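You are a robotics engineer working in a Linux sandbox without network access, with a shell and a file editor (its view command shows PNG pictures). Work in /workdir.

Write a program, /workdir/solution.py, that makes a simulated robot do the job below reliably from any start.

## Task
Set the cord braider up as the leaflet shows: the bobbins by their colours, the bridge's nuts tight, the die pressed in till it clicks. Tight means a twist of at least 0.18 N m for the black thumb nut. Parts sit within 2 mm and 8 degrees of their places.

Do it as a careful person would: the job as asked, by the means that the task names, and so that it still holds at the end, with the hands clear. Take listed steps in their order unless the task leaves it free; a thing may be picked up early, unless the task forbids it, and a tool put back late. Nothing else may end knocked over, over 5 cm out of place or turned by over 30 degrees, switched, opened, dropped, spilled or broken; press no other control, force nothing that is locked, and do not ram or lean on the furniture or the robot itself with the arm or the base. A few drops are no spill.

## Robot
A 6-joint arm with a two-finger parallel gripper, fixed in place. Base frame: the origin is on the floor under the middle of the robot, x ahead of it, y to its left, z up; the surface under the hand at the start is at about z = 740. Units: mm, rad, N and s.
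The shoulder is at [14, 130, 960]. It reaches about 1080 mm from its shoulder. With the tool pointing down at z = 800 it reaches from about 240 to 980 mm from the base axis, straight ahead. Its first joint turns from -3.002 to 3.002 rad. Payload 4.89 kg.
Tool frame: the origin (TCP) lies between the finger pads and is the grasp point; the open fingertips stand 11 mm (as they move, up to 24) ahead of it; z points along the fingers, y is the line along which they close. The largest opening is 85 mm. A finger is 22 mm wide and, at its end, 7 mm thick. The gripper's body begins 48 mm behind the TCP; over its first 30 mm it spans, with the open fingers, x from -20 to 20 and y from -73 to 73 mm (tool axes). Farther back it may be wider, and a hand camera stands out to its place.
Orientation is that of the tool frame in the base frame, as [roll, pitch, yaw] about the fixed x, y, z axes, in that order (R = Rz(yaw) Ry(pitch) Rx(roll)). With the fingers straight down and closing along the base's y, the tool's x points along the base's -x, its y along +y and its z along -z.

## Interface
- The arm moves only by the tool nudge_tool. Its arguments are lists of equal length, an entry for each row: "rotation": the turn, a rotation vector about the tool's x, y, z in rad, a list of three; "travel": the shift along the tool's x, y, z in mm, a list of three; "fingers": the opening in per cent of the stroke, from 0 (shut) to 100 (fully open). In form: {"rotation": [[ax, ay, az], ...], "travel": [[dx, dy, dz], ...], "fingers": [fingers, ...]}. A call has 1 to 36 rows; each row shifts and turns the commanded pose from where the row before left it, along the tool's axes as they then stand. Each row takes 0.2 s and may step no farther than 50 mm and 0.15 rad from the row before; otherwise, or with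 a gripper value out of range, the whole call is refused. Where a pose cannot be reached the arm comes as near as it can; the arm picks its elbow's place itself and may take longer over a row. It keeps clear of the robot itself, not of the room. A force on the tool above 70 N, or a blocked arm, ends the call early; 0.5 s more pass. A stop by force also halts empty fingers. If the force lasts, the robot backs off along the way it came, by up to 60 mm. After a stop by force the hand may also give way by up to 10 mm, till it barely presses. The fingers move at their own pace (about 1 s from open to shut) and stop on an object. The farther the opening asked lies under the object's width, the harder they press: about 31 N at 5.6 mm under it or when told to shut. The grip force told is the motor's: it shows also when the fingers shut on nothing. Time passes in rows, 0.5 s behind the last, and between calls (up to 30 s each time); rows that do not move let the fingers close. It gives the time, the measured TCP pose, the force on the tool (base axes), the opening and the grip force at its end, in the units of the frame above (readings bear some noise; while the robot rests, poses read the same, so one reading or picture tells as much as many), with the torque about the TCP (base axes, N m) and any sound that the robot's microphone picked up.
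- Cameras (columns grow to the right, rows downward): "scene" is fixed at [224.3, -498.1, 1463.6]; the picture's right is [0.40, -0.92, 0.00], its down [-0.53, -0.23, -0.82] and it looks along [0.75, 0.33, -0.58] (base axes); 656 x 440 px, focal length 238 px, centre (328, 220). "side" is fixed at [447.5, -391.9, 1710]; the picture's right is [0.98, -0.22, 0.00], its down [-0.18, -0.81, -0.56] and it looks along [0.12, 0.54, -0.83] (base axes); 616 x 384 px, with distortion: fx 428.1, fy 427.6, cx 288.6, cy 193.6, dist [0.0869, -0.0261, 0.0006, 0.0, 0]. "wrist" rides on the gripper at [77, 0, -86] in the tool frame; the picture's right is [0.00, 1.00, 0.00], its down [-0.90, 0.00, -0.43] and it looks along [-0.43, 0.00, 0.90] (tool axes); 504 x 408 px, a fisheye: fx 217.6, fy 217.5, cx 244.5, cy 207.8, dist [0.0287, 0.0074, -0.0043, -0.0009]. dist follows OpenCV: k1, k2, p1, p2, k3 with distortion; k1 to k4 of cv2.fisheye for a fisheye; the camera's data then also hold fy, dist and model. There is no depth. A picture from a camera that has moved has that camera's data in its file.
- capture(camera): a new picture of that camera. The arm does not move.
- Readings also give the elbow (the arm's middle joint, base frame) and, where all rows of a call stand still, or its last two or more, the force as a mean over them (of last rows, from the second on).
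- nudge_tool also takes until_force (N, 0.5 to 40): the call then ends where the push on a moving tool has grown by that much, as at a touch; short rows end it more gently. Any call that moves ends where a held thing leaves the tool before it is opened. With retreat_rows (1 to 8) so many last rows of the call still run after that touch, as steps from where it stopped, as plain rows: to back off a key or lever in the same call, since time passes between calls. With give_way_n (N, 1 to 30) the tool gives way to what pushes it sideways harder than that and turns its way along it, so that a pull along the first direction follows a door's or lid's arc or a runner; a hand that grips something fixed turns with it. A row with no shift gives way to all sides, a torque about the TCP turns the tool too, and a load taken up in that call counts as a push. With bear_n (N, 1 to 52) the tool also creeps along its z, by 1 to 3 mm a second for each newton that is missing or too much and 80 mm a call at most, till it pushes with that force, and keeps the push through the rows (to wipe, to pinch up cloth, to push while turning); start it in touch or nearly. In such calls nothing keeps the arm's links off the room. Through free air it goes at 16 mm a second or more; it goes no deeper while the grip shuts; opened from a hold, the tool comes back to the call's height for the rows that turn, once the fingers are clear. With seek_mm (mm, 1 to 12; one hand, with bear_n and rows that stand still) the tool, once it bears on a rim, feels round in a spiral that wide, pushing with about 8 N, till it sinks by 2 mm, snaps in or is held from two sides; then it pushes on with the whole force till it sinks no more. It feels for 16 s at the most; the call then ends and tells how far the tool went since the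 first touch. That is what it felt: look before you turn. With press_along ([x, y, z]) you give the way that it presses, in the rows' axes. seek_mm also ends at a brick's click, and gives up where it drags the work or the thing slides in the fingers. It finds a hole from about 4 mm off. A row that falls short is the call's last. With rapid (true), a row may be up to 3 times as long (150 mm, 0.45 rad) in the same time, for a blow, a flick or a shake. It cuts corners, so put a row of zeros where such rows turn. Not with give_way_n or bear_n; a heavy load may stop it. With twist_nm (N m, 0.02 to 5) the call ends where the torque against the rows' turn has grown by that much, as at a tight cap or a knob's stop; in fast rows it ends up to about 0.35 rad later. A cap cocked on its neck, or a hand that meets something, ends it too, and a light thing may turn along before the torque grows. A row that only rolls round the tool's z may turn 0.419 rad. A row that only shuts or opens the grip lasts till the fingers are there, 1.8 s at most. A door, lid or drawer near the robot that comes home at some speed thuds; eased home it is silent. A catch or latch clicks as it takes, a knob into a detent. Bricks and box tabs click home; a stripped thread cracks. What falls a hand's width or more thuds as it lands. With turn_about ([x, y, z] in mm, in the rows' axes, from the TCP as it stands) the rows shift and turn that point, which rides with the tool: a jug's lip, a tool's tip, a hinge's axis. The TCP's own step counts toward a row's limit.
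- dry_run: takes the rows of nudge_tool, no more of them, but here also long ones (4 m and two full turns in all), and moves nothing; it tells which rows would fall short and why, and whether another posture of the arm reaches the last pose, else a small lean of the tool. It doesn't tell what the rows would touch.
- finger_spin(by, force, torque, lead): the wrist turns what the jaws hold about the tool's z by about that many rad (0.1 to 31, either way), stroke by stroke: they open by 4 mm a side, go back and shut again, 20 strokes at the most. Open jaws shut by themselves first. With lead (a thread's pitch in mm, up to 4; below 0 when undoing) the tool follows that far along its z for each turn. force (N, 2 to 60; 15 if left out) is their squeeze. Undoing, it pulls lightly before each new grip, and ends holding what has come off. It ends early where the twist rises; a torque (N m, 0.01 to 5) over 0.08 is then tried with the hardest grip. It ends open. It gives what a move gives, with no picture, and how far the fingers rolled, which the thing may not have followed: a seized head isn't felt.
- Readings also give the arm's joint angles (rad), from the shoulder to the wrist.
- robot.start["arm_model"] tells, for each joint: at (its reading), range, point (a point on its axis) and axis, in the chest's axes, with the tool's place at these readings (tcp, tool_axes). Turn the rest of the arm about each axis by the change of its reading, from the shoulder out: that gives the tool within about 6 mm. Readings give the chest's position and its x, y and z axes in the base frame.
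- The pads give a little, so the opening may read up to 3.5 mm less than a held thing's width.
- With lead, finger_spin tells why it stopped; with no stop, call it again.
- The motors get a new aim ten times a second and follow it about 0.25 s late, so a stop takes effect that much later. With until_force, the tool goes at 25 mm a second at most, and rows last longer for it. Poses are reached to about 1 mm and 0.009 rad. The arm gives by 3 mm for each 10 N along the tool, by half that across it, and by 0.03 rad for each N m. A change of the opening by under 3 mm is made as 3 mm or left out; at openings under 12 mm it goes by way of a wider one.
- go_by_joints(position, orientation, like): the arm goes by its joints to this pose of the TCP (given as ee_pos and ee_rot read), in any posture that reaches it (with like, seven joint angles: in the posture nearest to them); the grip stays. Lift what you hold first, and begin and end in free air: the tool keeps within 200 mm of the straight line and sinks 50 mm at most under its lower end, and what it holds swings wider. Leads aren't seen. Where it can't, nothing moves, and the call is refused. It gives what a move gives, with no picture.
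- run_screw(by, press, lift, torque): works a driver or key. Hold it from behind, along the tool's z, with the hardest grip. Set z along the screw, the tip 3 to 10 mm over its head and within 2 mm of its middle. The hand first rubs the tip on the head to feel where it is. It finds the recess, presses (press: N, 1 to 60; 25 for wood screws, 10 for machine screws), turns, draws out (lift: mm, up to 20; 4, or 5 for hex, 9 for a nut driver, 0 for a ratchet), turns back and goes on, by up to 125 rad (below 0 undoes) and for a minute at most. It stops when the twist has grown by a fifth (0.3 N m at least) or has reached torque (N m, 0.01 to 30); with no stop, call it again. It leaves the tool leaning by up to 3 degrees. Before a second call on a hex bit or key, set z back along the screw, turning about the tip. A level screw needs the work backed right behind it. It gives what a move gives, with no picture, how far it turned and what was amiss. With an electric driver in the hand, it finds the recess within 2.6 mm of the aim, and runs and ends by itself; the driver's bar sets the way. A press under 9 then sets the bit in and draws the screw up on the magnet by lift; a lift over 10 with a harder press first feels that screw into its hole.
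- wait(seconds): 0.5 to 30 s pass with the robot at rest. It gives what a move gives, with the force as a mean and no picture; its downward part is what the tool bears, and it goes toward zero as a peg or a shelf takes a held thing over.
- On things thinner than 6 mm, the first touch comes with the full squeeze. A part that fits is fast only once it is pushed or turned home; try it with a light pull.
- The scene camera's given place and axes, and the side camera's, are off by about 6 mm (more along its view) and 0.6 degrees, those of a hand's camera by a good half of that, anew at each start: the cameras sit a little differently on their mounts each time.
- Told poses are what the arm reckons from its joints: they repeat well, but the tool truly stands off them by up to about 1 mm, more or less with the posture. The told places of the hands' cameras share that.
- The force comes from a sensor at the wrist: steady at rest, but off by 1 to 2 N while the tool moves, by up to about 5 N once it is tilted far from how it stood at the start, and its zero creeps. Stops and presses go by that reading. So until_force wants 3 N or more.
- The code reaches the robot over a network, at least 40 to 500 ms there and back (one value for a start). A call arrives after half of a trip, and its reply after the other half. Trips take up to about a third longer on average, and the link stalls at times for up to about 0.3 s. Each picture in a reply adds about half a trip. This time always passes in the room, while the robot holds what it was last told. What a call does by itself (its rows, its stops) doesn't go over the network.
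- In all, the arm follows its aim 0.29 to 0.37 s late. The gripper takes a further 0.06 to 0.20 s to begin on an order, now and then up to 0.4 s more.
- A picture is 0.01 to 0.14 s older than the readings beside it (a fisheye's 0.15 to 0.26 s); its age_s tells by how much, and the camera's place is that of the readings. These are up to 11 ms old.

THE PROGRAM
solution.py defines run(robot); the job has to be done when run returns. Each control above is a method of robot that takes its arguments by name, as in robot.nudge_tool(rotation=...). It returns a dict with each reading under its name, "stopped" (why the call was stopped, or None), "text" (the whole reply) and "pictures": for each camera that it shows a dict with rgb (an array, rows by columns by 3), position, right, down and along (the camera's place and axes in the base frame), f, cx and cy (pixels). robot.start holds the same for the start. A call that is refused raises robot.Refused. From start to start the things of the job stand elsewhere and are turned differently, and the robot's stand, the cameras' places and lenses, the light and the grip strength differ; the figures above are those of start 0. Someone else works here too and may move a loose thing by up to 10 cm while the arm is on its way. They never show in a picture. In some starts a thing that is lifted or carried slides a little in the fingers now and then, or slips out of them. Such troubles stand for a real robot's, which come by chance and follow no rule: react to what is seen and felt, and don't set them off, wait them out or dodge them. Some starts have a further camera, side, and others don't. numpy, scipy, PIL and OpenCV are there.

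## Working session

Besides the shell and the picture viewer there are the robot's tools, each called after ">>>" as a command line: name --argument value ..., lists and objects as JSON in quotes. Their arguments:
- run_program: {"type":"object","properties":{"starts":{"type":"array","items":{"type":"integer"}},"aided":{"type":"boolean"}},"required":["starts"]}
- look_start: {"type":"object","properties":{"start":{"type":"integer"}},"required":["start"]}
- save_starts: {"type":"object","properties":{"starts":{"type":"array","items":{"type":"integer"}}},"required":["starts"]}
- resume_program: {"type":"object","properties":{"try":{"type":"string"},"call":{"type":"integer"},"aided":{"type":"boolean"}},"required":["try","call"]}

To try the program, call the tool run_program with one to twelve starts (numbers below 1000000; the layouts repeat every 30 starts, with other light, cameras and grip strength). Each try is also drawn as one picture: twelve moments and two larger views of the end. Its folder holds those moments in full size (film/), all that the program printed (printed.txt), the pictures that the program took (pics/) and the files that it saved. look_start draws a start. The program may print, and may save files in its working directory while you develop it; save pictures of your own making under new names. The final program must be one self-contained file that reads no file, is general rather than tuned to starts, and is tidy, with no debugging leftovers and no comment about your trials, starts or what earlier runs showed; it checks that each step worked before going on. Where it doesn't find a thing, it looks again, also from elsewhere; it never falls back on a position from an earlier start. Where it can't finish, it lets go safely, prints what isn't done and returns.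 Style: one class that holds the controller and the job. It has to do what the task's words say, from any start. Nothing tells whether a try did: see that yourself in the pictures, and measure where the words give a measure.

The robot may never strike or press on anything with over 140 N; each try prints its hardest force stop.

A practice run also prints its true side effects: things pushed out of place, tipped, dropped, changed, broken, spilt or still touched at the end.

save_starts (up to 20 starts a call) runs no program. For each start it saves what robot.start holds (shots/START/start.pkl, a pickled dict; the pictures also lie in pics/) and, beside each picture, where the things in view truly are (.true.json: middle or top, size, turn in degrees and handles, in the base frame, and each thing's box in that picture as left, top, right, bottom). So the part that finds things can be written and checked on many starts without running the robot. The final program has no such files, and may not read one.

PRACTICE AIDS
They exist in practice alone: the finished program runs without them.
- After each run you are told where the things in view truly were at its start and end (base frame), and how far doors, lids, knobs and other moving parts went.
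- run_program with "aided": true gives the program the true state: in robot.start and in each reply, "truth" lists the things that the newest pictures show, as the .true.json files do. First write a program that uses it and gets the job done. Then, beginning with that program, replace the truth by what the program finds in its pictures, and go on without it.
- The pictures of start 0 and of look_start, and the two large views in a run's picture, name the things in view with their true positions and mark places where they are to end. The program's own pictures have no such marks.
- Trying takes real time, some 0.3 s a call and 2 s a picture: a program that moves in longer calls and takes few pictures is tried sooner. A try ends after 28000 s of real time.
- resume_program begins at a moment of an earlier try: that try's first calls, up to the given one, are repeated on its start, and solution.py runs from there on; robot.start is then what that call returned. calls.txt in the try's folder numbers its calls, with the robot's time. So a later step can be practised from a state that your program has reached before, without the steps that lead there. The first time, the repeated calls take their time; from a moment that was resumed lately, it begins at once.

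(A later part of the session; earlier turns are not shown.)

```bash
cd /workdir; cat b_job.py | head -520
```

```text
# ---------------------------------------------------------------- the job

# Camera places over the bench: x, y, z, heading and pitch under the horizon in degrees.
MIDDLE_VIEW = (-130, 0, 1090, 0, 64.5)
LEFT_VIEWS = [(-150, 230, 1070, 0, 64.5), (-10, 270, 1070, -40, 66), (-10, 130, 1090, 50, 64.5)]
RIGHT_VIEWS = [(-30, -190, 1080, 70, 64.5), (-120, -230, 1040, 0, 64.5)]
LEAFLET_VIEWS = [(-150, -60, 1010, 0, 38), (40, -90, 1010, 0, 52)]
SPARE_VIEWS = [(-20, -120, 1070, -45, 64.5), (60, 150, 1080, 10, 64.5), (-300, 150, 1070, 0, 70),
               (-300, -150, 1070, 0, 70)]
BRAIDER_VIEWS = [(-70, -100, 1070, 50, 64.5), (-70, 100, 1070, -50, 64.5)]

COUNTS = dict({colour: 2 for colour in COLOURS}, bridge=1, nut=2, die=1)
OPEN, PER_CENT = 85.0, 1 / .86
MATCH = .5          # least support for a part to count as seen
DEBUG=0
TRIES = 24          # handlings of one part before giving up
APPROACH = 65.0     # the hand comes and leaves this far along its axis
THREAD = 6.0        # a nut screws down this far
TWISTS = (.3,) * 4 + (.22,) * 3     # N m asked of a nut, call by call; less once the pads seem to slip


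class BraiderSetup:
    """Drives the arm through the leaflet's steps. A step that goes amiss raises RuntimeError."""

    def __init__(self, robot):
        self.robot = robot
        self.opening, self.heard = OPEN, ''
        self.note(robot.start)
        self.aim = self.tool
        self.shoulder = np.array(robot.start['chest position']) + 60 * np.array(robot.start['chest axes'][0])
        self.mount, self.cast = np.eye(4), None
        self.bench, self.furniture = None, {}
        self.loose, self.seated, self.held, self.target = [], [], None, np.eye(4)
        self.views, self.first_views, self.doubted, self.failed_grasps = [], [], [], []

    # ------------------------------------------------------------ moving

    def note(self, reply):
        self.tool = frame(reply['ee_pos'], Rotation.from_euler('xyz', reply['ee_rot']).as_matrix())
        self.width, self.roll = reply['gripper_width'], reply['joint angles'][-1]
        self.heard += str(reply.get('heard') or '')
        return reply

    def nudge(self, turns, shifts, **options):
        """Runs rows and tells why they stopped, if they did."""
        fingers = 0.0 if self.held else min(100.0, self.opening * PER_CENT + 1.2 * (self.opening == OPEN))
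        reply = self.note(self.robot.nudge_tool(
            rotation=np.asarray(turns, float).tolist(), travel=np.asarray(shifts, float).tolist(),
            fingers=[fingers] * len(turns), **options))
        if self.held and (self.width < max(self.held.width - 8, 2.5) or 'left the tool' in (reply['stopped'] or '')):
            kind, self.held, self.aim = self.held.kind, None, self.tool
            raise RuntimeError(f'the {kind} part is not in the fingers')
        return reply['stopped']

    def stay(self, **options):
        stopped = self.nudge([np.zeros(3)] * (2 if options else 1), [np.zeros(3)] * (2 if options else 1), **options)
        if options:
            self.aim = self.tool
        return stopped

    def follow(self, path, **options):
        for first in range(0, len(path), 36):
            poses = np.concatenate([self.aim[None], path[first:first + 36]])
            steps = np.linalg.inv(poses[:-1]) @ poses[1:]
            stopped = self.nudge(Rotation.from_matrix(steps[:, :3, :3]).as_rotvec(), steps[:, :3, 3], **options)
            self.aim = self.tool if stopped else poses[-1]
            if stopped:
                return stopped
        return None

    def line(self, goal, **options):
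        return self.follow(between(self.aim, goal, self.shoulder), **options)

    def line_up(self, goal):
        """Goes to a pose in free air and takes out what the arm stands off it."""
        for _ in range(2):
            self.aim = self.tool
            self.line(goal)
            if apart(self.tool, goal) < .7 and abs(self.tool - goal)[:3, :3].max() < .005:
                break

    def set_opening(self, opening):
        self.held, self.opening = None, opening
        self.stay()

    def travel(self, goal, opening=None):
        """Goes to a pose by the lowest way that keeps clear of everything known, and sets the opening."""
        self.aim = self.tool
        opening = self.opening if opening is None else opening
        path, split = self.route(goal, opening)
        stopped = self.follow(path[:split])
        if not stopped and opening != self.opening:
            self.set_opening(opening)
        stopped = stopped or self.follow(path[split:])
        if stopped or apart(self.tool, goal) > 8:
            raise RuntimeError(f'the arm stopped on its way ({stopped})')

    # ------------------------------------------------------------ planning

    def on_bench(self, pose):
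        """A pose's place in the bench frame."""
        return carry(np.linalg.inv(self.bench), pose[:3, 3])

    def on_braider(self, pose):
        return math.hypot(*self.on_bench(pose)[:2]) < 135 and pose[2, 3] > BASE_TOP

    def spindles(self):
        """The spindles' places on the floor, counterclockwise from the leaflet's side."""
        angles = np.radians(22.5 + 45 * np.arange(8))
        return self.bench @ frame(SPINDLE_RING * np.c_[np.cos(angles), np.sin(angles), 0 * angles])

    def nut_seats(self):
        return [self.bench @ frame((0, y, BRIDGE_TOP - SHAPES['nut'].low)) for y in (-POST_Y, POST_Y)]

    def neighbours(self):
        """Solids round what stands to the right of the work: a board, the parts on it and another leaflet."""
        return [block(self.bench, (-150, -900, TABLE), (132, NEIGHBOUR_Y + 3, 780)),
                block(self.bench, (-60, -900, TABLE), (132, NEIGHBOUR_Y - 10, 830)),
                block(self.bench @ self.leaflet_guess(155, NEIGHBOUR_Y - 290), (-160, -235, -150), (155, 235, 4))]

    def obstacles(self, without=()):
        """Everything known as solids, the table first."""
        bench = self.bench
        solids = [block(bench, (-900, -1500, 0), (900, 900, TABLE)),
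                  block(bench, (-1500, WALL_Y, 0), (900, 900, 2500)), *self.neighbours(),
                  block(bench, (-110, -135, TABLE), (110, 135, BASE_TOP)), rod(bench, 105, TABLE, DISC)]
        for side in (-1, 1):
            solids += [rod(bench, 7, TABLE, SHOULDER, 0, side * POST_Y),
                       rod(bench, 3, SHOULDER - 6, STUD_TOP, 0, side * POST_Y)]
            solids += [rod(bench, 11, TABLE - 17, TABLE + 5, x, side * 143) for x in (-75, 75)]
        for spindle in self.spindles():
            solids += [rod(spindle, 11, DISC - 10, CARRIER_TOP), rod(spindle, 4, DISC, SPINDLE_TOP)]
        for name, pose in self.furniture.items():
            if name == 'leaflet':
                solids.append(block(pose, (-160, -215, -80), (155, 215, 4)))
            elif name == 'bobbin_board':
                solids += solids_of(name, pose) + [rod(pose, 4, 0, 18, *peg)
                                                   for peg in lattice((-99, -33, 33, 99), (-32, 32))]
            else:
                solids += solids_of(name, pose) + [block(pose, (39, -45, 0), (71, -13, 14))]
                solids += [block(pose, (x - 8, 9, 0), (x + 8, 45, 14)) for x in (-65, 65)]
        if 'leaflet' not in self.furniture:
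            solids.append(block(bench @ self.leaflet_guess(150, 0), (-160, -350, -80), (155, 350, 4)))
        return solids + solids_of_parts(other_than(self.loose + self.seated, *without))

    def room(self, tools, opening, solids, laden=False):
        """The gap that arm and hand keep at each tool pose; negative where they touch or can't reach."""
        spheres = hand_spheres(opening)
        if laden:
            spheres = np.r_[spheres, spheres_of(solids_of(self.held.kind, self.held.grip))]
        arm, links = posture(tools, self.shoulder), arm_spheres()
        room = np.where((arm.spare > 0) & (abs(arm.roll) < 2.95), 0.0, -99.0)
        for some in (spheres[::-7], spheres):
            able = room > -7
            if able.any():
                centres = [carry(tools[able], some[:, :3]), arm.end[able, None] + links[:, :4] @ arm.ways[able]]
                room[able] = gaps(np.concatenate(centres, 1), np.r_[some[:, 3], links[:, 4]], solids)
        return room

    def way_round(self, start, goal, radius):
        """Points that lead a carried part low round the braider's front and up beside its seat."""
        if not radius or self.on_braider(start) or not self.on_braider(goal):
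            return []
        first, last = (np.clip(math.atan2(y, -x), -2, 2) for x, y, _ in map(self.on_bench, (start, goal)))
        angles = np.linspace(first, np.clip(first, -1.2, 1.2) if self.held.kind == 'die' else last, 8)[[*range(8), -1]]
        return carry(self.bench, np.c_[-radius * np.cos(angles), radius * np.sin(angles),
                                       [start[2, 3]] * 8 + [max(start[2, 3], goal[2, 3])]])

    def route(self, goal, opening):
        """Tool poses from here to a goal, and after how many of them there is room to change the opening."""
        start, home, solids = self.aim, carry(self.bench, (-200, 0, 0)), self.obstacles()
        before, after = (self.held.width,) * 2 if self.held else (self.opening, opening)

        def raised(pose, height, pull):
            toward = (home - pose[:3, 3]) * (1, 1, 0)
            return shifted(pose, Z * max(height - pose[2, 3], 0) + unit(toward) * min(pull, np.linalg.norm(toward)))

        laden = bool(self.held)
        ends = [(pose, self.room(pose[None], width, solids, laden)[0]) for pose, width in ((start, before), (goal, after))]
        heights = (0, 835, 870, 910, 950, 990, 1040, 1100)
        detours = laden and self.held.kind != 'bridge' and self.on_braider(goal)
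        courses = [*itertools.product(heights, (185, 230) if detours else ()), *itertools.product(heights, [0])]
        best = Record(slack=-4.0, path=None)
        for backs, pulls, (height, radius) in itertools.product(
                ((0, 0), (70, 0), (0, 70)), ((0, 0), (70, 70), (180, 0), (0, 180), (180, 180), (500, 500)), courses):
            out, over = backed(start, backs[0]), backed(goal, backs[1])
            corners = [start, out, raised(out, height, pulls[0]), raised(over, height, pulls[1]), over, goal]
            legs = [between(a, b, self.shoulder, self.way_round(a, b, radius))
                    for a, b in zip(corners, corners[1:]) if abs(a - b).max() > 1e-6] or [goal[None]]
            path = np.concatenate([np.concatenate([leg, leg[-1:]]) for leg in legs])[:-1]
            checked = np.repeat(np.concatenate([start[None], path]), 2, 0)[:-1]
            checked[1::2, :3, 3] = (checked[1::2] + path)[:, :3, 3] / 2
            needed = np.minimum(15, np.minimum(*(room + .1 * np.linalg.norm((checked - pose)[:, :3, 3], axis=1)
                                                 for pose, room in ends)))
            slack = {width: self.room(checked, width, solids, laden) - needed for width in {before, after}}
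            slacks = np.minimum(np.minimum.accumulate(slack[before]), np.minimum.accumulate(slack[after][::-1])[::-1])
            slacks = np.minimum(slacks[::2], 0)
            if slacks.max() > best.slack:
                best = Record(slack=slacks.max(), path=path, split=int(slacks.argmax()))
            if best.slack > -1:
                break
        if best.path is None:
            raise RuntimeError('no clear way for the arm')
        return best.path, best.split

    def choose(self, tools, costs, room_of):
        """Index of the tool pose with the least cost, counting scant room as a cost; None if none is free."""
        arm = posture(tools, self.shoulder)
        costs = costs + .6 * np.maximum(abs(arm.roll) - 1.6, 0) + .05 * np.maximum(25 - arm.spare, 0)
        order = np.argsort(costs)
        order = order[((arm.spare > 0) & (abs(arm.roll) < 2.9) & np.isfinite(costs))[order]]
        best, best_cost = None, math.inf
        for first in range(0, len(order), 120):
            batch = order[first:first + 120]
            if costs[batch[0]] >= best_cost:
                break
            room = room_of(batch)
            total = np.where(room > 0, costs[batch] + 6 * np.exp(-np.maximum(room, 0) / 3), math.inf)
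            if total.min() < best_cost:
                best, best_cost = batch[total.argmin()], total.min()
        return best

    def least_room(self, stages):
        """The least room for each of some hand moves over their stages (tool poses, opening, solids)."""
        room = self.room(*stages[0])
        for tools, opening, solids in stages[1:]:
            free = room > 0
            if free.any():
                room[free] = np.minimum(room[free], self.room(tools[free], opening, solids))
        return room

    def work_room(self, tools, width, opening, solids, lift):
        """Least room while the hand comes along its axis, shuts or opens, and rises by a lift."""
        return self.least_room([(backed(tools, back), opening, solids) for back in (0, 20, 40, APPROACH)]
                               + [(shifted(tools, Z * lift * share), width, solids) for share in (0, .5, 1)])

    def plan_grasp(self, part, without=(), purposes=('seat', 'raise')):
        """The best way to take a part, as if some others were gone; None if the hand has no room."""
        kind, solids = part.kind, self.obstacles([part, *without])
        if kind == 'bridge':
            pose = part.pose
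            families = [(bridge_grips(purpose), spare, (0,)) for purpose in purposes for spare in (11, 6)]
        else:
            lean = lean_of(part.pose[:3, 2] * (-1 if kind in COLOURS and part.pose[2, 2] < 0 else 1))
            pose = frame(part.pose[:3, 3], turn(lean) @ turn(Z * math.atan2(-lean[0], lean[1])))
            families = [(side_grips(kind, 7.5), 11, (0,)), (side_grips(kind, 2.5), 6, (0,))]
            families += [(end_grips(), spare, (0,)) for spare in (11, 6) if kind in COLOURS]
            families += [(side_grips(kind, 5), 12, (-.3, -.17, .17, .3))]
        pinned = tilt_of(pose) < 25 and kind in COLOURS
        lifts = [50, 20 if pinned else 6]
        if self.on_braider(pose) and (pinned or kind == 'bridge'):
            lifts = [SPINDLE_TOP - CARRIER_TOP + 8 if pinned else max(STUD_TOP + 25 - pose[2, 3], 50)]
        for (family, spare, skews), lift in itertools.product(families, lifts):
            width, pad = family.width, frame(Z * (fingertip(family.width) - 8))
            skewed = pad @ frame(axes=turn(np.outer(skews, X))) @ np.linalg.inv(pad)
            tools = (pose @ family.grips[:, None] @ skewed).reshape(-1, 4, 4)
            lean = 180 - tilt_of(tools)
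            costs = (np.add.outer(family.costs, 10 * np.abs(skews)).ravel() + (lean / 35) ** 2 + 6 * abs(tools[:, 2, 1])
                     + np.where((lean > 75) | (abs(tools[:, 2, 1]) > .8), math.inf, 0)
                     + sum(15 * kinship(tools, failed) for failed in self.failed_grasps))
            best = self.choose(tools, costs, lambda i: self.work_room(tools[i], width, width + spare, solids, lift))
< truncated lines 264-283 >
...0, 3]) * 10))
        body, others = spheres_of(solids_of(part.kind, part.pose)), self.obstacles([part])
        bottom, radius = (body[:, 2] - body[:, 3]).min(), body[0, 3]
        walls = [s for s in others if s.pose[2, 3] + abs(s.pose[2, :3]) @ s.half > bottom + 6]
        if part.kind == 'bridge':
            along = random.choice((-1, 1), (count, 1)) * part.pose[:3, 0]
            ways = turn(np.outer(np.arctan2(along[:, 1], along[:, 0]) + random.normal(0, .1, count), Z))
            runs = random.uniform(40, 220, (count, 1))
            tips = part.pose[:3, 3] + along * random.uniform(20, 126, (count, 1)) + Z * (radius + 8)
        else:
            ways, runs = turn(np.outer(random.uniform(0, 2 * math.pi, count), Z)), random.uniform(12, 45, (count, 1))
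            tips = body[random.integers(len(body), size=count), :3] + np.einsum('nij,nj->ni', ways, random.uniform(
                (-radius - 22, -.6 * radius, -.6 * radius), (-radius / 2 - 7, .6 * radius, .7 * radius), (count, 3)))
        moves = ways[:, :, 0] * runs
        axes = (turn(random.normal(0, .4, (count, 3)) * (1, 1, 0)) @ ways
                @ turn(np.outer(random.integers(4, size=count) * math.pi / 2, Z)) @ DOWN)
        firsts = backed(frame(tips, axes), fingertip(0))
        lasts = shifted(firsts, moves + 8 * unit(moves))
        some, ends = body[::1 + len(body) // 25], part.pose[:3, 3] + moves
        squeeze = np.min([gaps(some[:, :3] + share * moves[:, None], some[:, 3], walls, 5)
                          for share in (.3, .6, 1)], 0) - min(gaps(some[None, :, :3], some[:, 3], walls)[0], 0)
        costs = (-np.minimum(distances(ends, walls), 40) / 4 + np.maximum(-squeeze, 0) + runs[:, 0] / runs.max()
                 + (tips[:, 2] - part.pose[2, 3]) / 10 + np.linalg.norm(ends - self.shoulder, axis=1) / 30
                 + np.where(carry(np.linalg.inv(self.bench), ends)[:, 0] > FRONT_X + 170, 0, math.inf))
        solids = self.obstacles()
        best = self.choose(firsts, costs + ((180 - tilt_of(firsts)) / 30) ** 2, lambda i: self.least_room(
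            [(backed(firsts[i], back), 0, solids) for back in (0, 15, 35, APPROACH)] + [(backed(lasts[i], 40), 0, others)]
            + [(firsts[i] + share * (lasts[i] - firsts[i]), 0, others) for share in (.25, .5, .75, 1)]))
        return None if best is None else (firsts[best], lasts[best])

    # ------------------------------------------------------------ looking

    def look(self):
        """A settled picture from the wrist camera."""
        self.note(self.robot.wait(seconds=.5))
        reply = self.robot.capture(camera='wrist')
        self.heard += str(reply.get('heard') or '')
        view = make_view(reply['pictures']['wrist'])
        view.tool, view.pose, view.cast = self.tool, view.told @ self.mount, self.cast
        mask_hand(view, self.tool, self.width)
        return view

    def tool_for_camera(self, position, heading, pitch):
        """The tool pose that puts the camera at a point, with heading on the bench and pitch in degrees."""
        camera = np.array([77.0, 0, -86])
        axes = self.bench[:3, :3] @ turn(Z * math.radians(heading)) @ turn(Y * math.radians(pitch - 64.5)) @ DOWN
        return frame(position - axes @ camera, axes)

    def tour(self, stations):
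        """Pictures from those of the stations that the arm can take up."""
        views = []
        for *place, heading, pitch in stations:
            tools = np.array([self.tool_for_camera(carry(self.bench, np.add(place, (back, 0, 0))), heading * share, pitch)
                              for back in (0, -50, -100) for share in (1, .6)])
            free = np.flatnonzero(self.room(tools, OPEN, self.obstacles()) > 10)
            if len(free):
                self.travel(tools[free[0]], OPEN)
                views.append(self.look())
        return views

    def spot_braider(self, pictures):
        """Score and rough bench frame from the braider's green base."""
        best, pitch, corner = (-1.0, None), 5.0, np.array([-500.0, -1200.0])
        xs, ys = np.arange(corner[0], 1250, pitch), np.arange(corner[1], 1200, pitch)
        points = lattice(xs, ys, [BASE_TOP - 4]).reshape(len(xs), len(ys), 3)
        for view in map(make_view, pictures):
            ahead = (points - view.pose[:3, 3]) @ view.pose[:3, 2] > 100
            green = sample(likeness(view, 'green'), project(view, points)) * ahead
            score, place, yaw = find_rectangle(green, pitch, (220, 270), 105)
            place = np.r_[place + corner, 0]
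            if score > best[0]:
                best = score, frame(place, turn(Z * (yaw + math.pi * (turn(Z * yaw)[:, 0] @ place < 0))))
        return best

    def find_braider(self):
        """Finds the braider, calibrates the wrist camera on it, and keeps the pictures of the bench."""
        pictures, start = self.robot.start['pictures'].values(), self.tool
        for swing in (0, .5, -.5, 1, -1):
            if swing:
                about = frame(self.shoulder) @ frame(axes=turn(Z * swing)) @ frame(-self.shoulder)
                self.line(about @ start)
                pictures = [self.robot.capture(camera=name)['pictures'][name] for name in ('wrist', 'scene')]
            score, self.bench = self.spot_braider(pictures)
            views = self.tour([MIDDLE_VIEW]) if score > .15 else []
            score, disc = lock_disc(views[0], shifted(self.bench, Z * DISC), 45, 10) if views else (0, None)
            if score > .18:
                self.bench = shifted(disc, -Z * DISC)
                views = self.tour(LEFT_VIEWS[::-1]) + views + self.tour(RIGHT_VIEWS + LEAFLET_VIEWS)
                disc, mount, misfit = calibrate(views, disc)
                if misfit < .4:
                    self.bench, self.mount, self.views = shifted(disc, -Z * disc[2, 3]), mount, views
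                    self.take_cast()
                    return
            if views:
                self.travel(start)
        raise RuntimeError('the braider was not found')

    def take_cast(self):
        """Takes the camera's colour cast from the bare table in front of the braider."""
        points = carry(self.bench, lattice(np.arange(-300, -130, 10), np.arange(-150, 150, 10), [TABLE]))[None]
        logs = np.concatenate([np.log(sample(view.rgb, pixels)[sample(view.clear, pixels) > .9] + 4)
                               for view in self.views for pixels in [project(view, points)]])
        self.cast = np.median(logs - logs.mean(1, keepdims=True), 0)
        for view in self.views:
            view.cast = self.cast

    @staticmethod
    def leaflet_guess(x, y):
        """The leaflet's pose on the bench, with its lower edge's middle at x, y."""
        return frame((x, y, TABLE), turn(-Y * LEAFLET_LEAN)) @ frame(X * SHAPES['leaflet'].size[0] / 2)

    def find_furniture(self):
        """Finds the two boards that the parts are kept on, and the leaflet."""
        for name, y_range in (('bobbin_board', (100, WALL_Y)), ('bridge_board', (NEIGHBOUR_Y + 10, -100))):
            pitch, size = 3.0, SHAPES[name].size
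            xs, ys = np.arange(-450, 330, pitch), np.arange(*y_range, pitch)
            points = carry(self.bench, lattice(xs, ys, [TABLE + size[2]])).reshape(len(xs), len(ys), 3)
            _, place, yaw = find_rectangle(paint_map(self.views, PAINT[name], points), pitch, size[:2])
            yaw = (yaw + math.pi / 2) % math.pi - math.pi / 2
            pose = self.bench @ frame((xs[0] + place[0], ys[0] + place[1], TABLE + size[2] / 2), turn(Z * yaw))
            views = best_views(self.views, pose[:3, 3], 3)
            if views:
                pose = refine(views, name, pose, freedom([5 * X, 5 * Y], [.03 * Z]), (6, 3, 1.5, .5))[0]
                if support(views, name, pose) > .25:
                    self.furniture[name] = pose
        views = self.views[-2:] + self.views[:3]
        guesses = self.bench @ np.array([self.leaflet_guess(x, y) for x, y in
                                         lattice(np.arange(130, 220, 6), np.arange(-200, 200, 8))])
        pose = guesses[merit(views, 'leaflet', guesses, 8).argmax()]
        self.furniture['leaflet'] = refine(views, 'leaflet', pose, freedom([6 * X, 6 * Y], [.03 * Z]), (8, 4, 2))[0]

    def read_leaflet(self):
        """The colour for each spindle, from the leaflet's picture of the braider from above."""
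        views, pose = self.views[-1:], self.furniture['leaflet'] @ frame((-103, -101, 0))
        for distance in (210, 170, 240, None):
            pose = refine(views, 'plan', pose, freedom(5 * pose[:3, :2].T), (4, 2, 1))[0]
            angles = np.radians(22.5 + 45 * np.arange(8))
            spots = (23 * np.c_[np.cos(angles), np.sin(angles), 0 * angles])[:, None] + lattice((-1, 1), (-1, 1), [0])
            logs = np.log(sample(balance(views[0])[0], project(views[0], carry(pose, spots))).mean(1))
            hues = -np.diff(logs, axis=1)
            hues -= np.array(HUES['paper'][:2])
            misfit = np.array([np.linalg.norm(hues - .6 * np.array(HUES[colour][:2]), axis=1) for colour in COLOURS])
            pattern = misfit.argmin(0)
            if (np.bincount(pattern, minlength=4) == 2).all():
                return [COLOURS[i] for i in pattern]
            if distance:
                place = self.on_bench(pose) + distance * np.array([-.6, 0, .8])
                views = self.tour([(*place, 0, 52)]) or views
        raise RuntimeError('the leaflet could not be read')

    def unhidden(self, views, point, without=()):
        """The views without what posts, spindles and known parts hide at a point."""
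        slender = [s for s in self.obstacles(without) if np.sort(s.half)[1] < 16 and apart(s.pose, frame(point)) < 250
                   and distances(point[None], [s])[0] > 1]
        return [shaded(view, spheres_of(slender), point) for view in views] if slender else views

    def missing(self, kind):
        return COUNTS[kind] - sum(part.kind == kind for part in self.loose + self.seated)

    def search_bridge(self):
        xs, ys = np.arange(-400, 300, 6.0), np.arange(NEIGHBOUR_Y - 20, WALL_Y, 6.0)
        points = carry(self.bench, lattice(np.arange(TABLE + 6, STUD_TOP + 20, 7), xs, ys)[:, [1, 2, 0]])
        paint = paint_map(self.views, 'bridge', points.reshape(-1, len(ys), 3)).ravel()
        points = points[np.argsort(-paint)[:250]]
        views = best_views(self.views, np.median(points, 0), 4)
        if len(views) > 1:
            pose = fit_bridge(views, points)
            match = support(views, 'bridge', pose)
            if match > MATCH - .1:
                self.loose.append(Record(kind='bridge', pose=pose, match=match, checked=tilt_of(pose) < .1))

    def likely_spots(self, kind, everywhere):
        """Points where the pictures show a blob of a part's paint, with its strength; new blobs count more."""
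        bobbin, parts = kind in COLOURS, self.loose + self.seated
        xs, ys = np.arange(-480, 340, 4.0), np.arange(NEIGHBOUR_Y - 120 * everywhere, WALL_Y - 12, 4.0)
        zs = np.arange(755, 890 if everywhere else 780, 11) if bobbin else np.arange(749, 920 if everywhere else 760, 8)
        covers, spots = spheres_of(solids_of_parts(parts)) if parts and everywhere else np.zeros((0, 4)), []
        for z in zs:
            points = carry(self.bench, lattice(xs, ys, [z])).reshape(len(xs), len(ys), 3)
            views = [shaded(view, covers[covers[:, 2] > z - 4]) for view in self.views]
            peaks = blobs(views, kind, points)
            if everywhere and self.first_views:
                peaks -= .7 * np.maximum(blobs(self.first_views, kind, points), 0)
            spots.append(np.c_[points[peaks > .1], peaks[peaks > .1]])
        return np.concatenate(spots)

    def search(self, kind, everywhere, least):
        """Adds the loose turned parts of a kind that the kept pictures show with at least some trust.

        Trust is the pictures' support, less what was there from the first and what has led to trouble.
        """
        shape, missing, found = SHAPES[kind], self.missing(kind), []
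        closed = [block(self.furniture['leaflet'], (-175, -222, -150), (155, 222, 8)), *self.neighbours(),
                  block(self.bench, (-112, -137, 0), (112, 137, BASE_TOP if everywhere else 900))]
        closed += solids_of_parts(part for part in self.loose + self.seated if part.kind != 'bridge')
        bearers, reach = self.obstacles(), max(shape.radius, shape.high)

        def possible(points):
            return (distances(points, closed) > 3) & (distances(points - Z * (reach + 2), bearers) < .7 * reach)

        spots = self.likely_spots(kind, everywhere)
        spots = spots[possible(spots[:, :3])]
        for _ in range(missing + 3 + 5 * everywhere):
            if not len(spots) or sum(part.trust > MATCH + .15 for part in found) >= missing:
                break
            point = spots[spots[:, 3].argmax(), :3]
            spots = spots[distances(spots[:, :3], [rod(frame(point), 17, -33, 33)]) > 0]
            views = best_views(self.unhidden(self.views, point), point, 4)
            if len(views) < 2:
                continue
            pose = fit_part(views, kind, point, 3)
            match, earlier = support(views, kind, pose), best_views(self.first_views, point, 4)
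            trust = (match - .6 * max(support(earlier, kind, pose) - .2 if earlier else 0, 0)
                     - .06 * sum(apart(pose, other) < 20 for other in self.doubted))
            print('    cand',kind,self.on_bench(pose).round(),possible(pose[None,:3,3])[0],round(match,2),round(trust,2)) if DEBUG else 0
            if trust > least and possible(pose[None, :3, 3])[0] and all(apart(pose, f.pose) > 18 for f in found):
                found.append(Record(kind=kind, pose=pose, match=match, trust=trust,
                                    checked=kind in COLOURS and tilt_of(pose) < 1))
                spots = spots[distances(spots[:, :3], solids_of(kind, pose)) > 13]
        self.loose += sorted(found, key=lambda part: -part.trust)[:missing]

    def take_stock(self):
        """Finds all loose parts in the kept pictures, and looks from more places for any that are missing."""
        self.loose = []
        for everywhere, stations, least in ((False, [], .61), (True, BRAIDER_VIEWS, .61), (True, SPARE_VIEWS, .33)):
            if any(map(self.missing, COUNTS)):
                self.views += self.tour(stations)
            for kind in filter(self.missing, COUNTS):
                if kind == 'bridge':
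                    self.search_bridge()
                else:
                    self.search(kind, everywhere, min(least, MATCH) if kind in COLOURS else least)
        if self.loose and not self.first_views:
            self.first_views = [shaded(view, spheres_of(solids_of_parts(self.loose))) for view in self.views]

    def look_round(self):
        self.views = self.tour(LEFT_VIEWS[::-1] + [MIDDLE_VIEW] + RIGHT_VIEWS)
        self.take_stock()
```

>>> resume_program --try "033_start47" --call 681 --aided true

```text
start 47: the program ran to its end; ended at 2379 s after 298 calls; force stops 0; side effects: none; picture: runs/037_start47/film.png
truly, at the start (base frame, mm): scarlet bobbin middle [301.0, 783.0, 776.0], turned -143.0 degrees; ivory bobbin middle [194.0, 783.0, 776.0], turned 63.0 degrees; navy bobbin middle [354.0, 906.0, 776.0], turned 153.0 degrees; lemon bobbin middle [367.0, 760.0, 768.0], turned 4.0 degrees; ivory bobbin middle [397.0, 836.0, 776.0], turned 39.0 degrees; scarlet bobbin middle [256.0, 896.0, 755.0], turned -128.0 degrees; lemon bobbin middle [207.0, 859.0, 768.0], turned -150.0 degrees; navy bobbin middle [205.0, 717.0, 776.0], turned 74.0 degrees; die bridge middle [591.0, 495.0, 762.0], turned 45.0 degrees; black thumb nut middle [446.0, 441.0, 747.0], turned 3.0 degrees; black thumb nut middle [619.0, 404.0, 751.0], turned -37.0 degrees; braiding die middle [708.0, 469.0, 749.0], turned 116.0 degrees
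truly, at the end (base frame, mm): scarlet bobbin middle [386.0, 603.0, 820.0], turned -142.0 degrees; ivory bobbin middle [523.0, 660.0, 820.0], turned 65.0 degrees; navy bobbin middle [483.0, 700.0, 820.0], turned 144.0 degrees; lemon bobbin middle [426.0, 563.0, 820.0], turned -72.0 degrees; ivory bobbin middle [386.0, 660.0, 820.0], turned 22.0 degrees; scarlet bobbin middle [523.0, 603.0, 820.0], turned 15.0 degrees; lemon bobbin middle [427.0, 700.0, 820.0], turned -113.0 degrees; navy bobbin middle [483.0, 563.0, 820.0], turned -86.0 degrees; die bridge middle [403.0, 307.0, 744.0], turned -10.0 degrees; black thumb nut middle [384.0, 391.0, 747.0], turned 61.0 degrees; black thumb nut middle [214.0, 561.0, 747.0], turned 11.0 degrees; braiding die middle [300.0, 477.0, 749.0], turned 116.0 degrees; bridge board middle [610.0, 476.0, 749.0], turned -45.0 degrees; brass bush middle [642.0, 281.0, 754.0], turned -45.0 degrees; pinion spindle middle [720.0, 359.0, 775.0], turned -45.0 degrees; brass bush middle [681.0, 243.0, 754.0], turned -45.0 degrees
The die does not click; turning the bridge over.
Trying again: the bridge part is not where it was
Trying again: the bridge part is not where it was
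Trying again: the bridge part is not where it was
Trying again: the bridge part is not where it was
Trying again: the bridge part is not where it was
~~~~~~~~~~^^^^^^^^^^^^
  File "solution.py", line 1752, in work_through
    self.fit(*left[0])
    ~~~~~~~~^^^^^^^^^^
  File "solution.py", line 1828, in fit
    try: return self._fit(kind,seat)
                ~~~~~~~~~^^^^^^^^^^^
  File "solution.py", line 1862, in f
    r=base(self,*a,**k); x=''
  File "solution.py", line 1710, in fit
    self.persist(handling, f'the {kind} part could not be fitted')
    ~~~~~~~~~~~~^^^^^^^^^^^^^^^^^^^^^^^^^^^^^^^^^^^^^^^^^^^^^^^^^^
  File "solution.py", line 1691, in persist
    raise RuntimeError(failure)
RuntimeError: the bridge part could not be fitted

calls 298 time 2378.3
```

```bash
cd /workdir; sed -n 262,285p b_job.py; echo ......; sed -n 520,760p b_job.py
```

```text
                     + sum(15 * kinship(tools, failed) for failed in self.failed_grasps))
            best = self.choose(tools, costs, lambda i: self.work_room(tools[i], width, width + spare, solids, lift))
            if best is not None:
                index = best // len(skews)
                return Record(part=part, tool=tools[best], grip=np.linalg.inv(family.grips[index]), lift=lift,
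                              width=width, opening=width + spare, tilt=family.tilts[index], seats=family.seats[index])
        return None

    def plan_put(self, places, lift, costs=0.0):
        """The best of some poses for the held part that the hand can bring it to from above."""
        tools, solids = places @ np.linalg.inv(self.held.grip), self.obstacles()
        width, swing = self.held.width, np.linalg.norm((tools - self.tool)[:, :3, :3], axis=(1, 2))
        costs = costs + .4 * swing + np.where(tools[:, 2, 2] < 0, 0, math.inf)
        best = self.choose(tools, costs, lambda i: self.work_room(tools[i], width, width + 11, solids, lift))
        return None if best is None else places[best]

    def plan_slide(self, part):
        """First and last tool pose of a move with the shut fingers that gets a part into the open.

        The bridge is drawn lengthwise by its top; other parts are pushed from the side.
        """
        count, random = 6000, np.random.default_rng(len(self.loose) + int(abs(part.pose[0, 3]) * 10))
        body, others = spheres_of(solids_of(part.kind, part.pose)), self.obstacles([part])
        bottom, radius = (body[:, 2] - body[:, 3]).min(), body[0, 3]
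......
        self.take_stock()

    def inspect(self, part):
        """Looks at a part closely from up to three sides and fits its pose anew."""
        middle, solids, views, self.target = part.pose[:3, 3], self.obstacles(), [], part.pose
        headings, pitches, ranges = lattice(np.arange(-180, 180, 15), (45, 55, 64.5, 78), (170, 210, 260)).T
        sights = np.c_[np.cos(np.radians(headings)), np.sin(np.radians(headings)), -np.tan(np.radians(pitches))]
        sights = unit(sights) @ self.bench[:3, :3].T
        tools = np.array([self.tool_for_camera(middle - d * s, h, p)
                          for d, s, h, p in zip(ranges, sights, headings, pitches)])
        lines = middle - sights[:, None] * np.arange(20, 170, 10)[:, None]
        costs = (np.maximum(10 - gaps(lines, np.zeros(15), self.obstacles([part])), 0) / 2
                 + (ranges - 170) / 40 + abs(pitches - 45) / 20)
        for _ in range(3):
            swing = np.linalg.norm((tools - self.tool)[:, :3, :3], axis=(1, 2))
            best = self.choose(tools, costs + .4 * swing, lambda i: self.room(tools[i], OPEN, solids) - 8)
            if best is None:
                break
            self.travel(tools[best], OPEN)
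            views.append(self.look())
            costs = costs + 3 * np.maximum(np.cos(np.radians(headings - headings[best])), 0) ** 2
        part.checked = True
        if views:
            views = self.unhidden(views, middle, [part])
            if part.kind == 'bridge':
                part.pose = fit_bridge(views, carry(part.pose, lattice(np.arange(-120, 121, 20), [0], [0])))
            else:
                part.pose = fit_part(views, part.kind, middle, 16)
            if support(views, part.kind, part.pose) < min(part.match, MATCH) - .07:
                raise RuntimeError(f'the {part.kind} part is not where it was')

    def sees(self, part):
        """A part's pose as a new picture shows it near the known one, or None if it isn't there."""
        kind, middle = part.kind, part.pose[:3, 3]
        views = self.unhidden([self.look()], middle, [part])
        shifts = 2 * turn(lean_of(unit(views[0].pose[:3, 3] - middle)))[:, :2].T
        fit = refine(views, kind, part.pose, freedom(shifts, [.01 * Z] * (kind == 'bridge')))[0]
        return fit if support(views, kind, fit) > min(MATCH - .12, .63 * part.match) and apart(fit, part.pose) < 5 else None

    def check_grip(self):
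        """Measures how far the held part has slid in the fingers; tells whether that is much."""
        view, held = self.look(), self.held
        pose, (x, y, z) = self.tool @ held.grip, self.tool[:3, :3].T
        downs = unit(np.array([-Z + y[2] * y, self.tool[:3, :3] @ held.down]))
        slides = np.arange(-1.5, 26 if held.kind in COLOURS else 10, .5)
        poses = shifted(pose, (downs[:, None] * slides[:, None]).reshape(-1, 3))
        fit = poses[(merit([view], held.kind, poses, 1) - np.tile(abs(slides), 2) / 4).argmax()]
        if held.kind == 'bridge':
            fit = refine([view], 'bridge', fit, freedom([x], [.04 * y]), (2, 1, .5))[0]
        held.grip = np.linalg.inv(self.tool) @ fit
        return apart(fit, pose) > 4 or fit[:3, 2] @ pose[:3, 2] < math.cos(.06)

    # ------------------------------------------------------------ handling

    def pick(self, grasp):
        """Takes a loose part and lifts it."""
        part = grasp.part
        self.target = part.pose
        self.travel(backed(grasp.tool, APPROACH), grasp.opening)
        pose = self.sees(part)
        self.loose, self.seated = other_than(self.loose, part), other_than(self.seated, part)
        if pose is None:
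            raise RuntimeError(f'the {part.kind} part is not where it was')
        tool = pose @ np.linalg.inv(part.pose) @ grasp.tool
        self.failed_grasps.append(tool)
        self.line_up(backed(tool, 32))
        if self.line(tool, until_force=6) and apart(self.tool, tool) > 3:
            raise RuntimeError(f'the hand met something over the {part.kind} part')
        grip = shifted(grasp.grip, carry(np.linalg.inv(self.tool), tool[:3, 3]) * (1, 0, 1))
        self.held = Record(kind=part.kind, width=grasp.width, grip=grip, tilt=grasp.tilt, down=-tool[2, :3] * (1, 0, 1))
        self.stay()
        if self.width > grasp.width + 4:
            raise RuntimeError(f'the {part.kind} part is askew in the fingers')
        stopped = self.line(shifted(self.aim, Z * grasp.lift), until_force=20)
        if stopped or grasp.lift < 50 and self.line(backed(self.aim, APPROACH), until_force=20):
            self.let_go()
            raise RuntimeError(f'the {part.kind} part is caught')
        self.failed_grasps.pop()

    def poses_for(self, position, tilt=0.0, most=1.3):
        """Poses at a place for the held part, turned all ways about the vertical, the fingers side by side.

        The part comes as near to a tilt in degrees as a greatest lean of the hand allows.
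        """
        grip, headings = self.held.grip, turn(np.outer(np.radians(np.arange(0, 360, 10)), Z))
        if self.held.kind == 'bridge':
            rolls = np.radians((tilt, -tilt, 180 + tilt, 180 - tilt))
            return frame(position, (headings[:, None] @ turn(np.outer(rolls, X))).reshape(-1, 3, 3))
        pitch = math.atan2(grip[0, 2], -grip[2, 2])
        if self.held.kind in COLOURS and abs(pitch) > math.pi / 2:
            pitch -= math.copysign(math.pi, pitch)
        lean = 0.0 if abs(grip[1, 2]) > .7 else pitch - math.copysign(math.radians(tilt), pitch)
        return frame(position, headings @ turn(Y * np.clip(lean, -most, most)) @ DOWN @ grip[:3, :3])

    def height_over(self, place):
        return (self.tool @ self.held.grip)[2, 3] - place[2, 3]

    def lower(self, place, force=4):
        """Lowers the held part toward a place till it touches; gives how far over the place it then is."""
        self.line(shifted(place @ np.linalg.inv(self.held.grip), -7 * Z), until_force=force)
        return self.height_over(place)

    def feel_in(self, place, force):
        """Feels the held part onto its pin or into its hole; gives how far over the place it then is."""
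        self.stay(bear_n=force, seek_mm=4, press_along=(-self.tool[2, :3]).tolist())
        return self.height_over(place)

    def let_go(self):
        self.set_opening(self.held.width + 11)
        self.line(backed(self.aim, APPROACH))

    def table_places(self, rise, most_lean=0.0):
        """Poses for the held part at a rise over the free table before the braider, and what each costs."""
        kind = self.held.kind
        spots = carry(self.bench, lattice((-180, -220, -260), np.arange(-200, 250, 40), [0]))
        places = np.concatenate([self.poses_for(spot, self.held.tilt, most_lean) for spot in spots])
        places[:, 2, 3] = TABLE + rise + reach_down(kind, places)
        body = spheres_of(solids_of(kind, np.eye(4)))
        body = body[::1 + len(body) // 15]
        free = gaps(carry(places, body[:, :3]), body[:, 3], self.obstacles()[1:], 80.0)
        costs = np.linalg.norm((places - self.tool)[:, :3, 3], axis=1) / 200 + (80 - free) / 10
        return places[free > 15], costs[free > 15]

    def plan_spot(self):
        """A pose for the held part on, or just over, a free spot of the table."""
        for most_lean, rise in itertools.product((1.3, 1.05, .8, 0), (2, 8, 16)):
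            places, costs = self.table_places(rise, most_lean)
            place = self.plan_put(places, 40, costs)
            if place is not None:
                return place
        raise RuntimeError(f'there is no spot for the {self.held.kind} part')

    def set_down(self):
        """Sets the held part on the table, to be taken anew."""
        self.check_grip()
        kind, place = self.held.kind, self.plan_spot()
        self.travel(shifted(place, 25 * Z) @ np.linalg.inv(self.held.grip))
        self.lower(shifted(place, -13 * Z), 3)
        pose = self.tool @ self.held.grip
        self.let_go()
        if kind == 'bridge':
            self.look_round()
        else:
            self.loose.append(Record(kind=kind, pose=pose, match=1, checked=False))

    def lay_over(self):
        """Lays the bridge, held near one end, on its other side.

        It is stood on its far end, past upright, and swung down, so that it pivots between the pads.
        """
        grip, (places, costs) = self.held.grip, self.table_places(0)
        pads = carry(np.linalg.inv(grip), Z * (fingertip(self.held.width) - 7))
        end, side = -np.sign(pads[0]), -np.sign(grip[2, 2])
        upturned = places[:, 2, 2] * side < 0
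        foot = frame((end * 132, 0, -side * SHAPES['bridge'].low))
        stages = np.array([places[upturned] @ foot @ frame(axes=turn(-Y * end * side * slope)) @ np.linalg.inv(foot)
                           for slope in np.radians(np.linspace(65, 2, 8))])
        tools, arcs = stages[0] @ np.linalg.inv(grip), carry(stages, pads[None])[:, :, 0]
        uprights = turn(-lean_of(-tools[:, :3, 2])) @ tools[:, :3, :3]
        lasts, solids = backed(frame(arcs[-1], uprights), fingertip(self.held.width) - 7), self.obstacles()
        best = self.choose(tools, costs[upturned], lambda i: self.least_room(
            [(tools[i], OPEN, solids), (shifted(lasts[i], 3 * Z), OPEN / 2, solids)]))
        if best is None:
            raise RuntimeError('there is no room to turn the bridge over')
        self.travel(shifted(tools[best], 20 * Z))
        self.line(shifted(tools[best], -10 * Z), until_force=3)
        offsets = np.linspace(tools[best, :3, 3] - arcs[0, best], lasts[best, :3, 3] - arcs[-1, best], len(arcs))
        self.follow(between(self.aim, lasts[best], self.shoulder, (arcs[:, best] + offsets)[1:-1]), until_force=15)
        self.let_go()
        self.look_round()

    def make_way(self, part):
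        """Gives the hand room at a part: moves a loose one that is in the way, or slides the part free."""
        others, self.target = other_than(self.loose, part), part.pose
        wanted = self.plan_grasp(part, others) if others else None
        for other in others if wanted else []:
            solids = solids_of(other.kind, other.pose)
            if self.work_room(wanted.tool[None], wanted.width, wanted.opening, solids, wanted.lift)[0] < 1:
                grasp = self.plan_grasp(other)
                if grasp:
                    self.pick(grasp)
                    return self.set_down()
        slide = self.plan_slide(part)
        over = other_than(self.fitted_on_top(), part)
        if slide is None and over and self.on_braider(part.pose):
            return self.take_off(over[0])
        if slide is None:
            raise RuntimeError(f'the hand has no room at the {part.kind} part')
        first, last = slide
        self.travel(backed(first, APPROACH), 0)
        self.line_up(backed(first, 32))
        if not self.line(first, until_force=6) or apart(self.tool, first) < 10:
            if part.kind != 'bridge':
                self.line(last, until_force=12)
            elif self.line(shifted(self.aim, -16 * Z), until_force=3):
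                steps = np.linspace(0, (last - first)[:3, 3], 31)[1:]
                self.follow(shifted(np.array([self.aim] * len(steps)), steps), bear_n=6,
                            press_along=(-self.aim[2, :3]).tolist())
                self.aim = self.tool
        self.line(backed(self.aim, 40), until_force=12)
        return self.look_round()

    def fitted_on_top(self):
        """The parts that sit over the bobbins, in the order in which they come off."""
        return [part for kind in ('die', 'nut', 'bridge') for part in self.seated + self.loose
                if part.kind == kind and part.pose[2, 3] > SHOULDER and self.on_braider(part.pose)]

    def take_off(self, part, to_turn=False):
        """Takes a fitted part off again and sets it on the table, the bridge on its other side if so told."""
        if part.kind == 'nut':
            seat = min(self.nut_seats(), key=lambda seat: apart(seat, part.pose))
            for _ in range(6 * (apart(seat, part.pose) < THREAD + 5)):
                self.reach_nut(seat)
                stopped = self.note(self.robot.finger_spin(by=-31, lead=-1, torque=1, force=15))['stopped']
                self.aim = self.tool
                self.set_opening(self.opening)
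                if 'come off' in (stopped or ''):
                    part.pose = shifted(seat, Z * THREAD)
                    break
            self.line(backed(self.aim, APPROACH))
        grasp = self.plan_grasp(part, purposes=['turn' if to_turn else 'seat'])
        if grasp is None:
            raise RuntimeError(f'the hand has no room at the {part.kind} part')
        self.pick(grasp)
        if to_turn and part.kind == 'bridge':
            self.lay_over()
        else:
            self.set_down()

    def recover(self):
        """Leaves the hand empty and in free air."""
        self.aim = self.tool
        with contextlib.suppress(RuntimeError):
            if self.held:
                self.line(shifted(self.aim, Z * 30), until_force=10)
                self.set_down()
        with contextlib.suppress(RuntimeError):
            if self.held:
                self.line(shifted(self.aim, Z * (TABLE - self.aim[2, 3])), until_force=4)
                self.let_go()
        if self.room(self.tool[None], self.opening, self.obstacles())[0] < 12:
```

```bash
cd /workdir; sed -n 760,1000p b_job.py
```

```text
        if self.room(self.tool[None], self.opening, self.obstacles())[0] < 12:
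            self.line(backed(self.aim, 45), until_force=15)

    # ------------------------------------------------------------ seating

    def hover(self, seat, lift):
        """Brings the held part over its seat; gives its pose in the seat, or None if the hand has no room."""
        for _ in range(3):
            if self.held.kind == 'bridge':
                places = seat @ frame(axes=turn(math.pi * np.array([0 * X, X, Y, Z])))
            else:
                places = self.poses_for(seat[:3, 3])
            place = self.plan_put(places, lift + 8)
            if place is None:
                return None
            self.travel(shifted(place, Z * (lift + 8)) @ np.linalg.inv(self.held.grip))
            if not self.check_grip():
                break
        self.line_up(shifted(place, Z * lift) @ np.linalg.inv(self.held.grip))
        return place

    def insert(self, seat, depth, offsets=((0, 0), (0, 0))):
        """Lowers the held part by a depth onto its pins or into its hole; tells whether it went."""
        kind = self.held.kind
        for x, y in offsets:
            place = self.hover(shifted(seat, self.bench[:3, :3] @ (x, y, 0)), depth + 6)
            if place is None:
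                return False
            enough, height = min(depth / 2, 20 if kind in COLOURS else 6), self.lower(place, 5)
            if height > enough and kind != 'bridge':
                height = self.feel_in(place, 7)
            if height < enough and (kind != 'nut' or height > -5):
                return True
            self.line(shifted(self.aim, Z * (depth + 14 - height)))
        return False

    def place(self, kind, seat):
        """Brings the held part into its seat and lets it go; tells whether that worked."""
        if kind == 'nut':
            if not self.insert(shifted(seat, Z * THREAD), 8):
                return False
            rows = max(1, min(10, int((2.9 - self.roll) / .3)))
            self.nudge([.3 * Z] * rows, [np.zeros(3)] * rows, bear_n=5)
            self.aim = self.tool
            self.set_opening(self.held.width + 11)
            return True
        if kind == 'die':
            placed = self.insert(seat, 6)
            if placed:
                self.stay(bear_n=24)
        elif kind == 'bridge':
            placed = self.insert(seat, STUD_TOP - SHOULDER, ((0, 0), (0, 0), (0, 1.5), (0, -1.5), (1.5, 0), (-1.5, 0)))
        else:
            placed = self.insert(seat, SPINDLE_TOP - CARRIER_TOP)
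        if placed:
            self.let_go()
        return placed

    def go_over(self, point, opening):
        """Brings the upright hand to where its fingertips are just over a point."""
        tools = frame(point + Z * (fingertip(opening) + 12), turn(np.outer(np.radians(np.arange(0, 360, 10)), Z)) @ DOWN)
        solids, swing = self.obstacles(), np.linalg.norm((tools - self.tool)[:, :3, :3], axis=(1, 2))
        best = self.choose(tools, swing, lambda i: self.room(tools[i], opening, solids))
        if best is None:
            raise RuntimeError('the hand has no room over the bridge')
        self.travel(tools[best], opening)
        self.line_up(tools[best])

    def reach_nut(self, seat):
        """Brings the open fingers down round a nut on its stud."""
        shape = SHAPES['nut']
        if np.linalg.norm((self.tool - seat)[:2, 3]) > 4 or self.tool[2, 3] > seat[2, 3] + 45:
            self.go_over(seat[:3, 3] + Z * (shape.high + THREAD), 2 * shape.radius + 11)
        self.line(frame(np.r_[self.aim[:2, 3], seat[2, 3] + shape.high + fingertip(2 * shape.radius) - 5.5],
                        self.aim[:3, :3]), until_force=6)

    def tighten(self, seat):
        """Screws down the nut that stands on a stud till the twist has risen twice in a row."""
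        self.reach_nut(seat)
        stops = []
        for twist in TWISTS:
            stops.append(self.note(self.robot.finger_spin(by=31, lead=1, torque=twist, force=15))['stopped'] or '')
            tight = sum('twist' in stop for stop in stops[-2:]) == 2
            if tight or stops[-1] and 'twist' not in stops[-1]:
                break
        self.aim = self.tool
        self.line(backed(self.aim, APPROACH))
        if not tight:
            raise RuntimeError(f'the nut did not come tight ({stops[-1]})')

    def press_home(self, seat):
        """Presses the die with the shut fingertips, unless its click has been heard."""
        for force in (30, 40):
            if not self.clicked():
                self.go_over(seat[:3, 3] + Z * (SHAPES['die'].high + 8), 0)
                self.line(shifted(self.aim, -Z * 24), until_force=5)
                is_in = abs(self.tool[2, 3] - fingertip(0) - seat[2, 3] - SHAPES['die'].high) < 4
                if is_in:
                    self.stay(bear_n=force)
                self.line(backed(self.aim, APPROACH))
                if not is_in:
                    raise RuntimeError('the die is not in its hole')

    def clicked(self):
        return 'snap' in self.heard or 'click' in self.heard

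    def fetch(self, kind, seat, is_ready):
        """Does one handling that gets a part of a kind nearer to its seat; tells whether it is in."""
        parts = sorted((part for part in self.loose if part.kind == kind), key=lambda part: (
            not self.on_braider(part.pose), not part.checked, apart(part.pose, self.tool)))
        if not parts:
            self.doubted = []
            raise RuntimeError(f'no {kind} part was found')
        for part in parts[:1] if self.on_braider(parts[0].pose) else parts:
            if not part.checked:
                self.inspect(part)
            off = part.pose[:3, 3] - seat[:3, 3] - Z * THREAD / 2 * (kind == 'nut')
            if math.hypot(*off[:2]) < 3 and abs(off[2]) < (6 if kind == 'nut' else 3.5):
                self.loose = other_than(self.loose, part)
                return True
            grasp = self.plan_grasp(part)
            if grasp:
                self.pick(grasp)
                if grasp.seats and is_ready and self.place(kind, seat):
                    if kind != 'nut' and self.sees(Record(kind=kind, pose=seat, match=1)) is None:
                        raise RuntimeError(f'the {kind} part is not in its seat')
                    return True
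                self.set_down()
                return False
        self.make_way(parts[0])
        return False

    def persist(self, handling, failure):
        """Repeats a handling till it tells that it is through, looking round anew when something goes amiss."""
        lost, troubles, self.doubted, self.failed_grasps = False, [], [], []
        for _ in range(TRIES):
            try:
                if lost:
                    self.recover()
                    self.look_round()
                if handling():
                    return
                lost, troubles = False, []
            except (RuntimeError, self.robot.Refused) as trouble:
                lost, troubles = True, troubles[-5:] + [str(trouble)]
                self.doubted.append(self.target)
                if troubles.count(str(trouble)) == 6:
                    break
                print('Trying again:', trouble)
        raise RuntimeError(failure)

    def fit(self, kind, seat):
        """Gets one part of a kind home; if earlier steps are undone to reach it, only out to the table."""
        fitted, self.heard = len(self.seated), ''

        def handling():
            is_ready = len(self.seated) == fitted
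            if not is_ready and not any(part.kind == kind and self.on_braider(part.pose) for part in self.loose):
                return True
            if not self.fetch(kind, seat, is_ready):
                return False
            if kind == 'nut':
                self.tighten(seat)
            if kind == 'die':
                self.press_home(seat)
            self.seated.append(Record(kind=kind, pose=seat, seat=seat, match=1))
            return True

        self.persist(handling, f'the {kind} part could not be fitted')
        if kind == 'die' and len(self.seated) > fitted and not self.clicked():
            self.turn_bridge()

    def turn_bridge(self):
        """Undoes the last steps and turns the bridge over: its sides look alike, but the die clicks from one."""
        def handling():
            for part in self.fitted_on_top()[:1]:
                self.take_off(part, to_turn=True)
            return not self.fitted_on_top()

        print('The die does not click; turning the bridge over.')
        self.persist(handling, 'the die did not click, and the bridge could not be turned over')

    def review(self):
        """Looks over the braider; a part that isn't in its seat counts as loose again."""
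        views, seated = self.tour([MIDDLE_VIEW] + BRAIDER_VIEWS), []
        for part in self.seated:
            shown = self.unhidden(views, part.pose[:3, 3], [part])
            fit = refine(shown, part.kind, part.pose, freedom([X, Y] + [2 * Z] * (part.kind == 'nut')), (2, 1, .5))[0]
            if support(shown, part.kind, fit) > MATCH - .2 and fit[2, 3] < part.seat[2, 3] + THREAD / 2:
                seated.append(part)
        if len(seated) < len(self.seated):
            self.seated = seated
            self.look_round()

    # ------------------------------------------------------------ the leaflet's steps

    def steps(self, pattern):
        """The leaflet's steps in their order: each part's kind and its pose when fitted."""
        bobbins = [(colour, shifted(spindle, Z * (CARRIER_TOP - BOBBIN.low))) for colour in COLOURS
                   for spindle, wanted in zip(self.spindles(), pattern) if wanted == colour]
        bridge = self.bench @ frame(Z * (SHOULDER + BRIDGE_TOP) / 2, turn(Z * math.pi / 2))
        die = self.bench @ frame(Z * (BRIDGE_TOP - SHAPES['die'].steps[0][1]))
        return [*bobbins, ('bridge', bridge), *(('nut', seat) for seat in self.nut_seats()), ('die', die)]

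    def work_through(self, steps):
        """Does the first step that isn't done, till a look over the braider shows them all done."""
        reviewed = False
        for _ in range(len(steps) + 16):
            left = [(kind, seat) for kind, seat in steps if not any(part.seat is seat for part in self.seated)]
            if left:
                self.fit(*left[0])
            elif reviewed:
                return
            else:
                self.review()
            reviewed = not left
        raise RuntimeError('parts do not stay in their seats')

    def run(self):
        try:
            self.find_braider()
            self.find_furniture()
            steps = self.steps(self.read_leaflet())
            self.take_stock()
            self.work_through([step for step in steps if step[0] in COLOURS])
            self.work_through(steps)
            print('The braider is set up.')
        except (RuntimeError, self.robot.Refused) as trouble:
            left = [kind for kind, count in COUNTS.items()
                    for _ in range(count - sum(part.kind == kind for part in self.seated))]
            print(f'Stopped: {trouble}. Not fitted: {", ".join(left) or "nothing"}.')
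            if self.bench is not None:
                self.recover()


def run(robot):
    BraiderSetup(robot).run()
```

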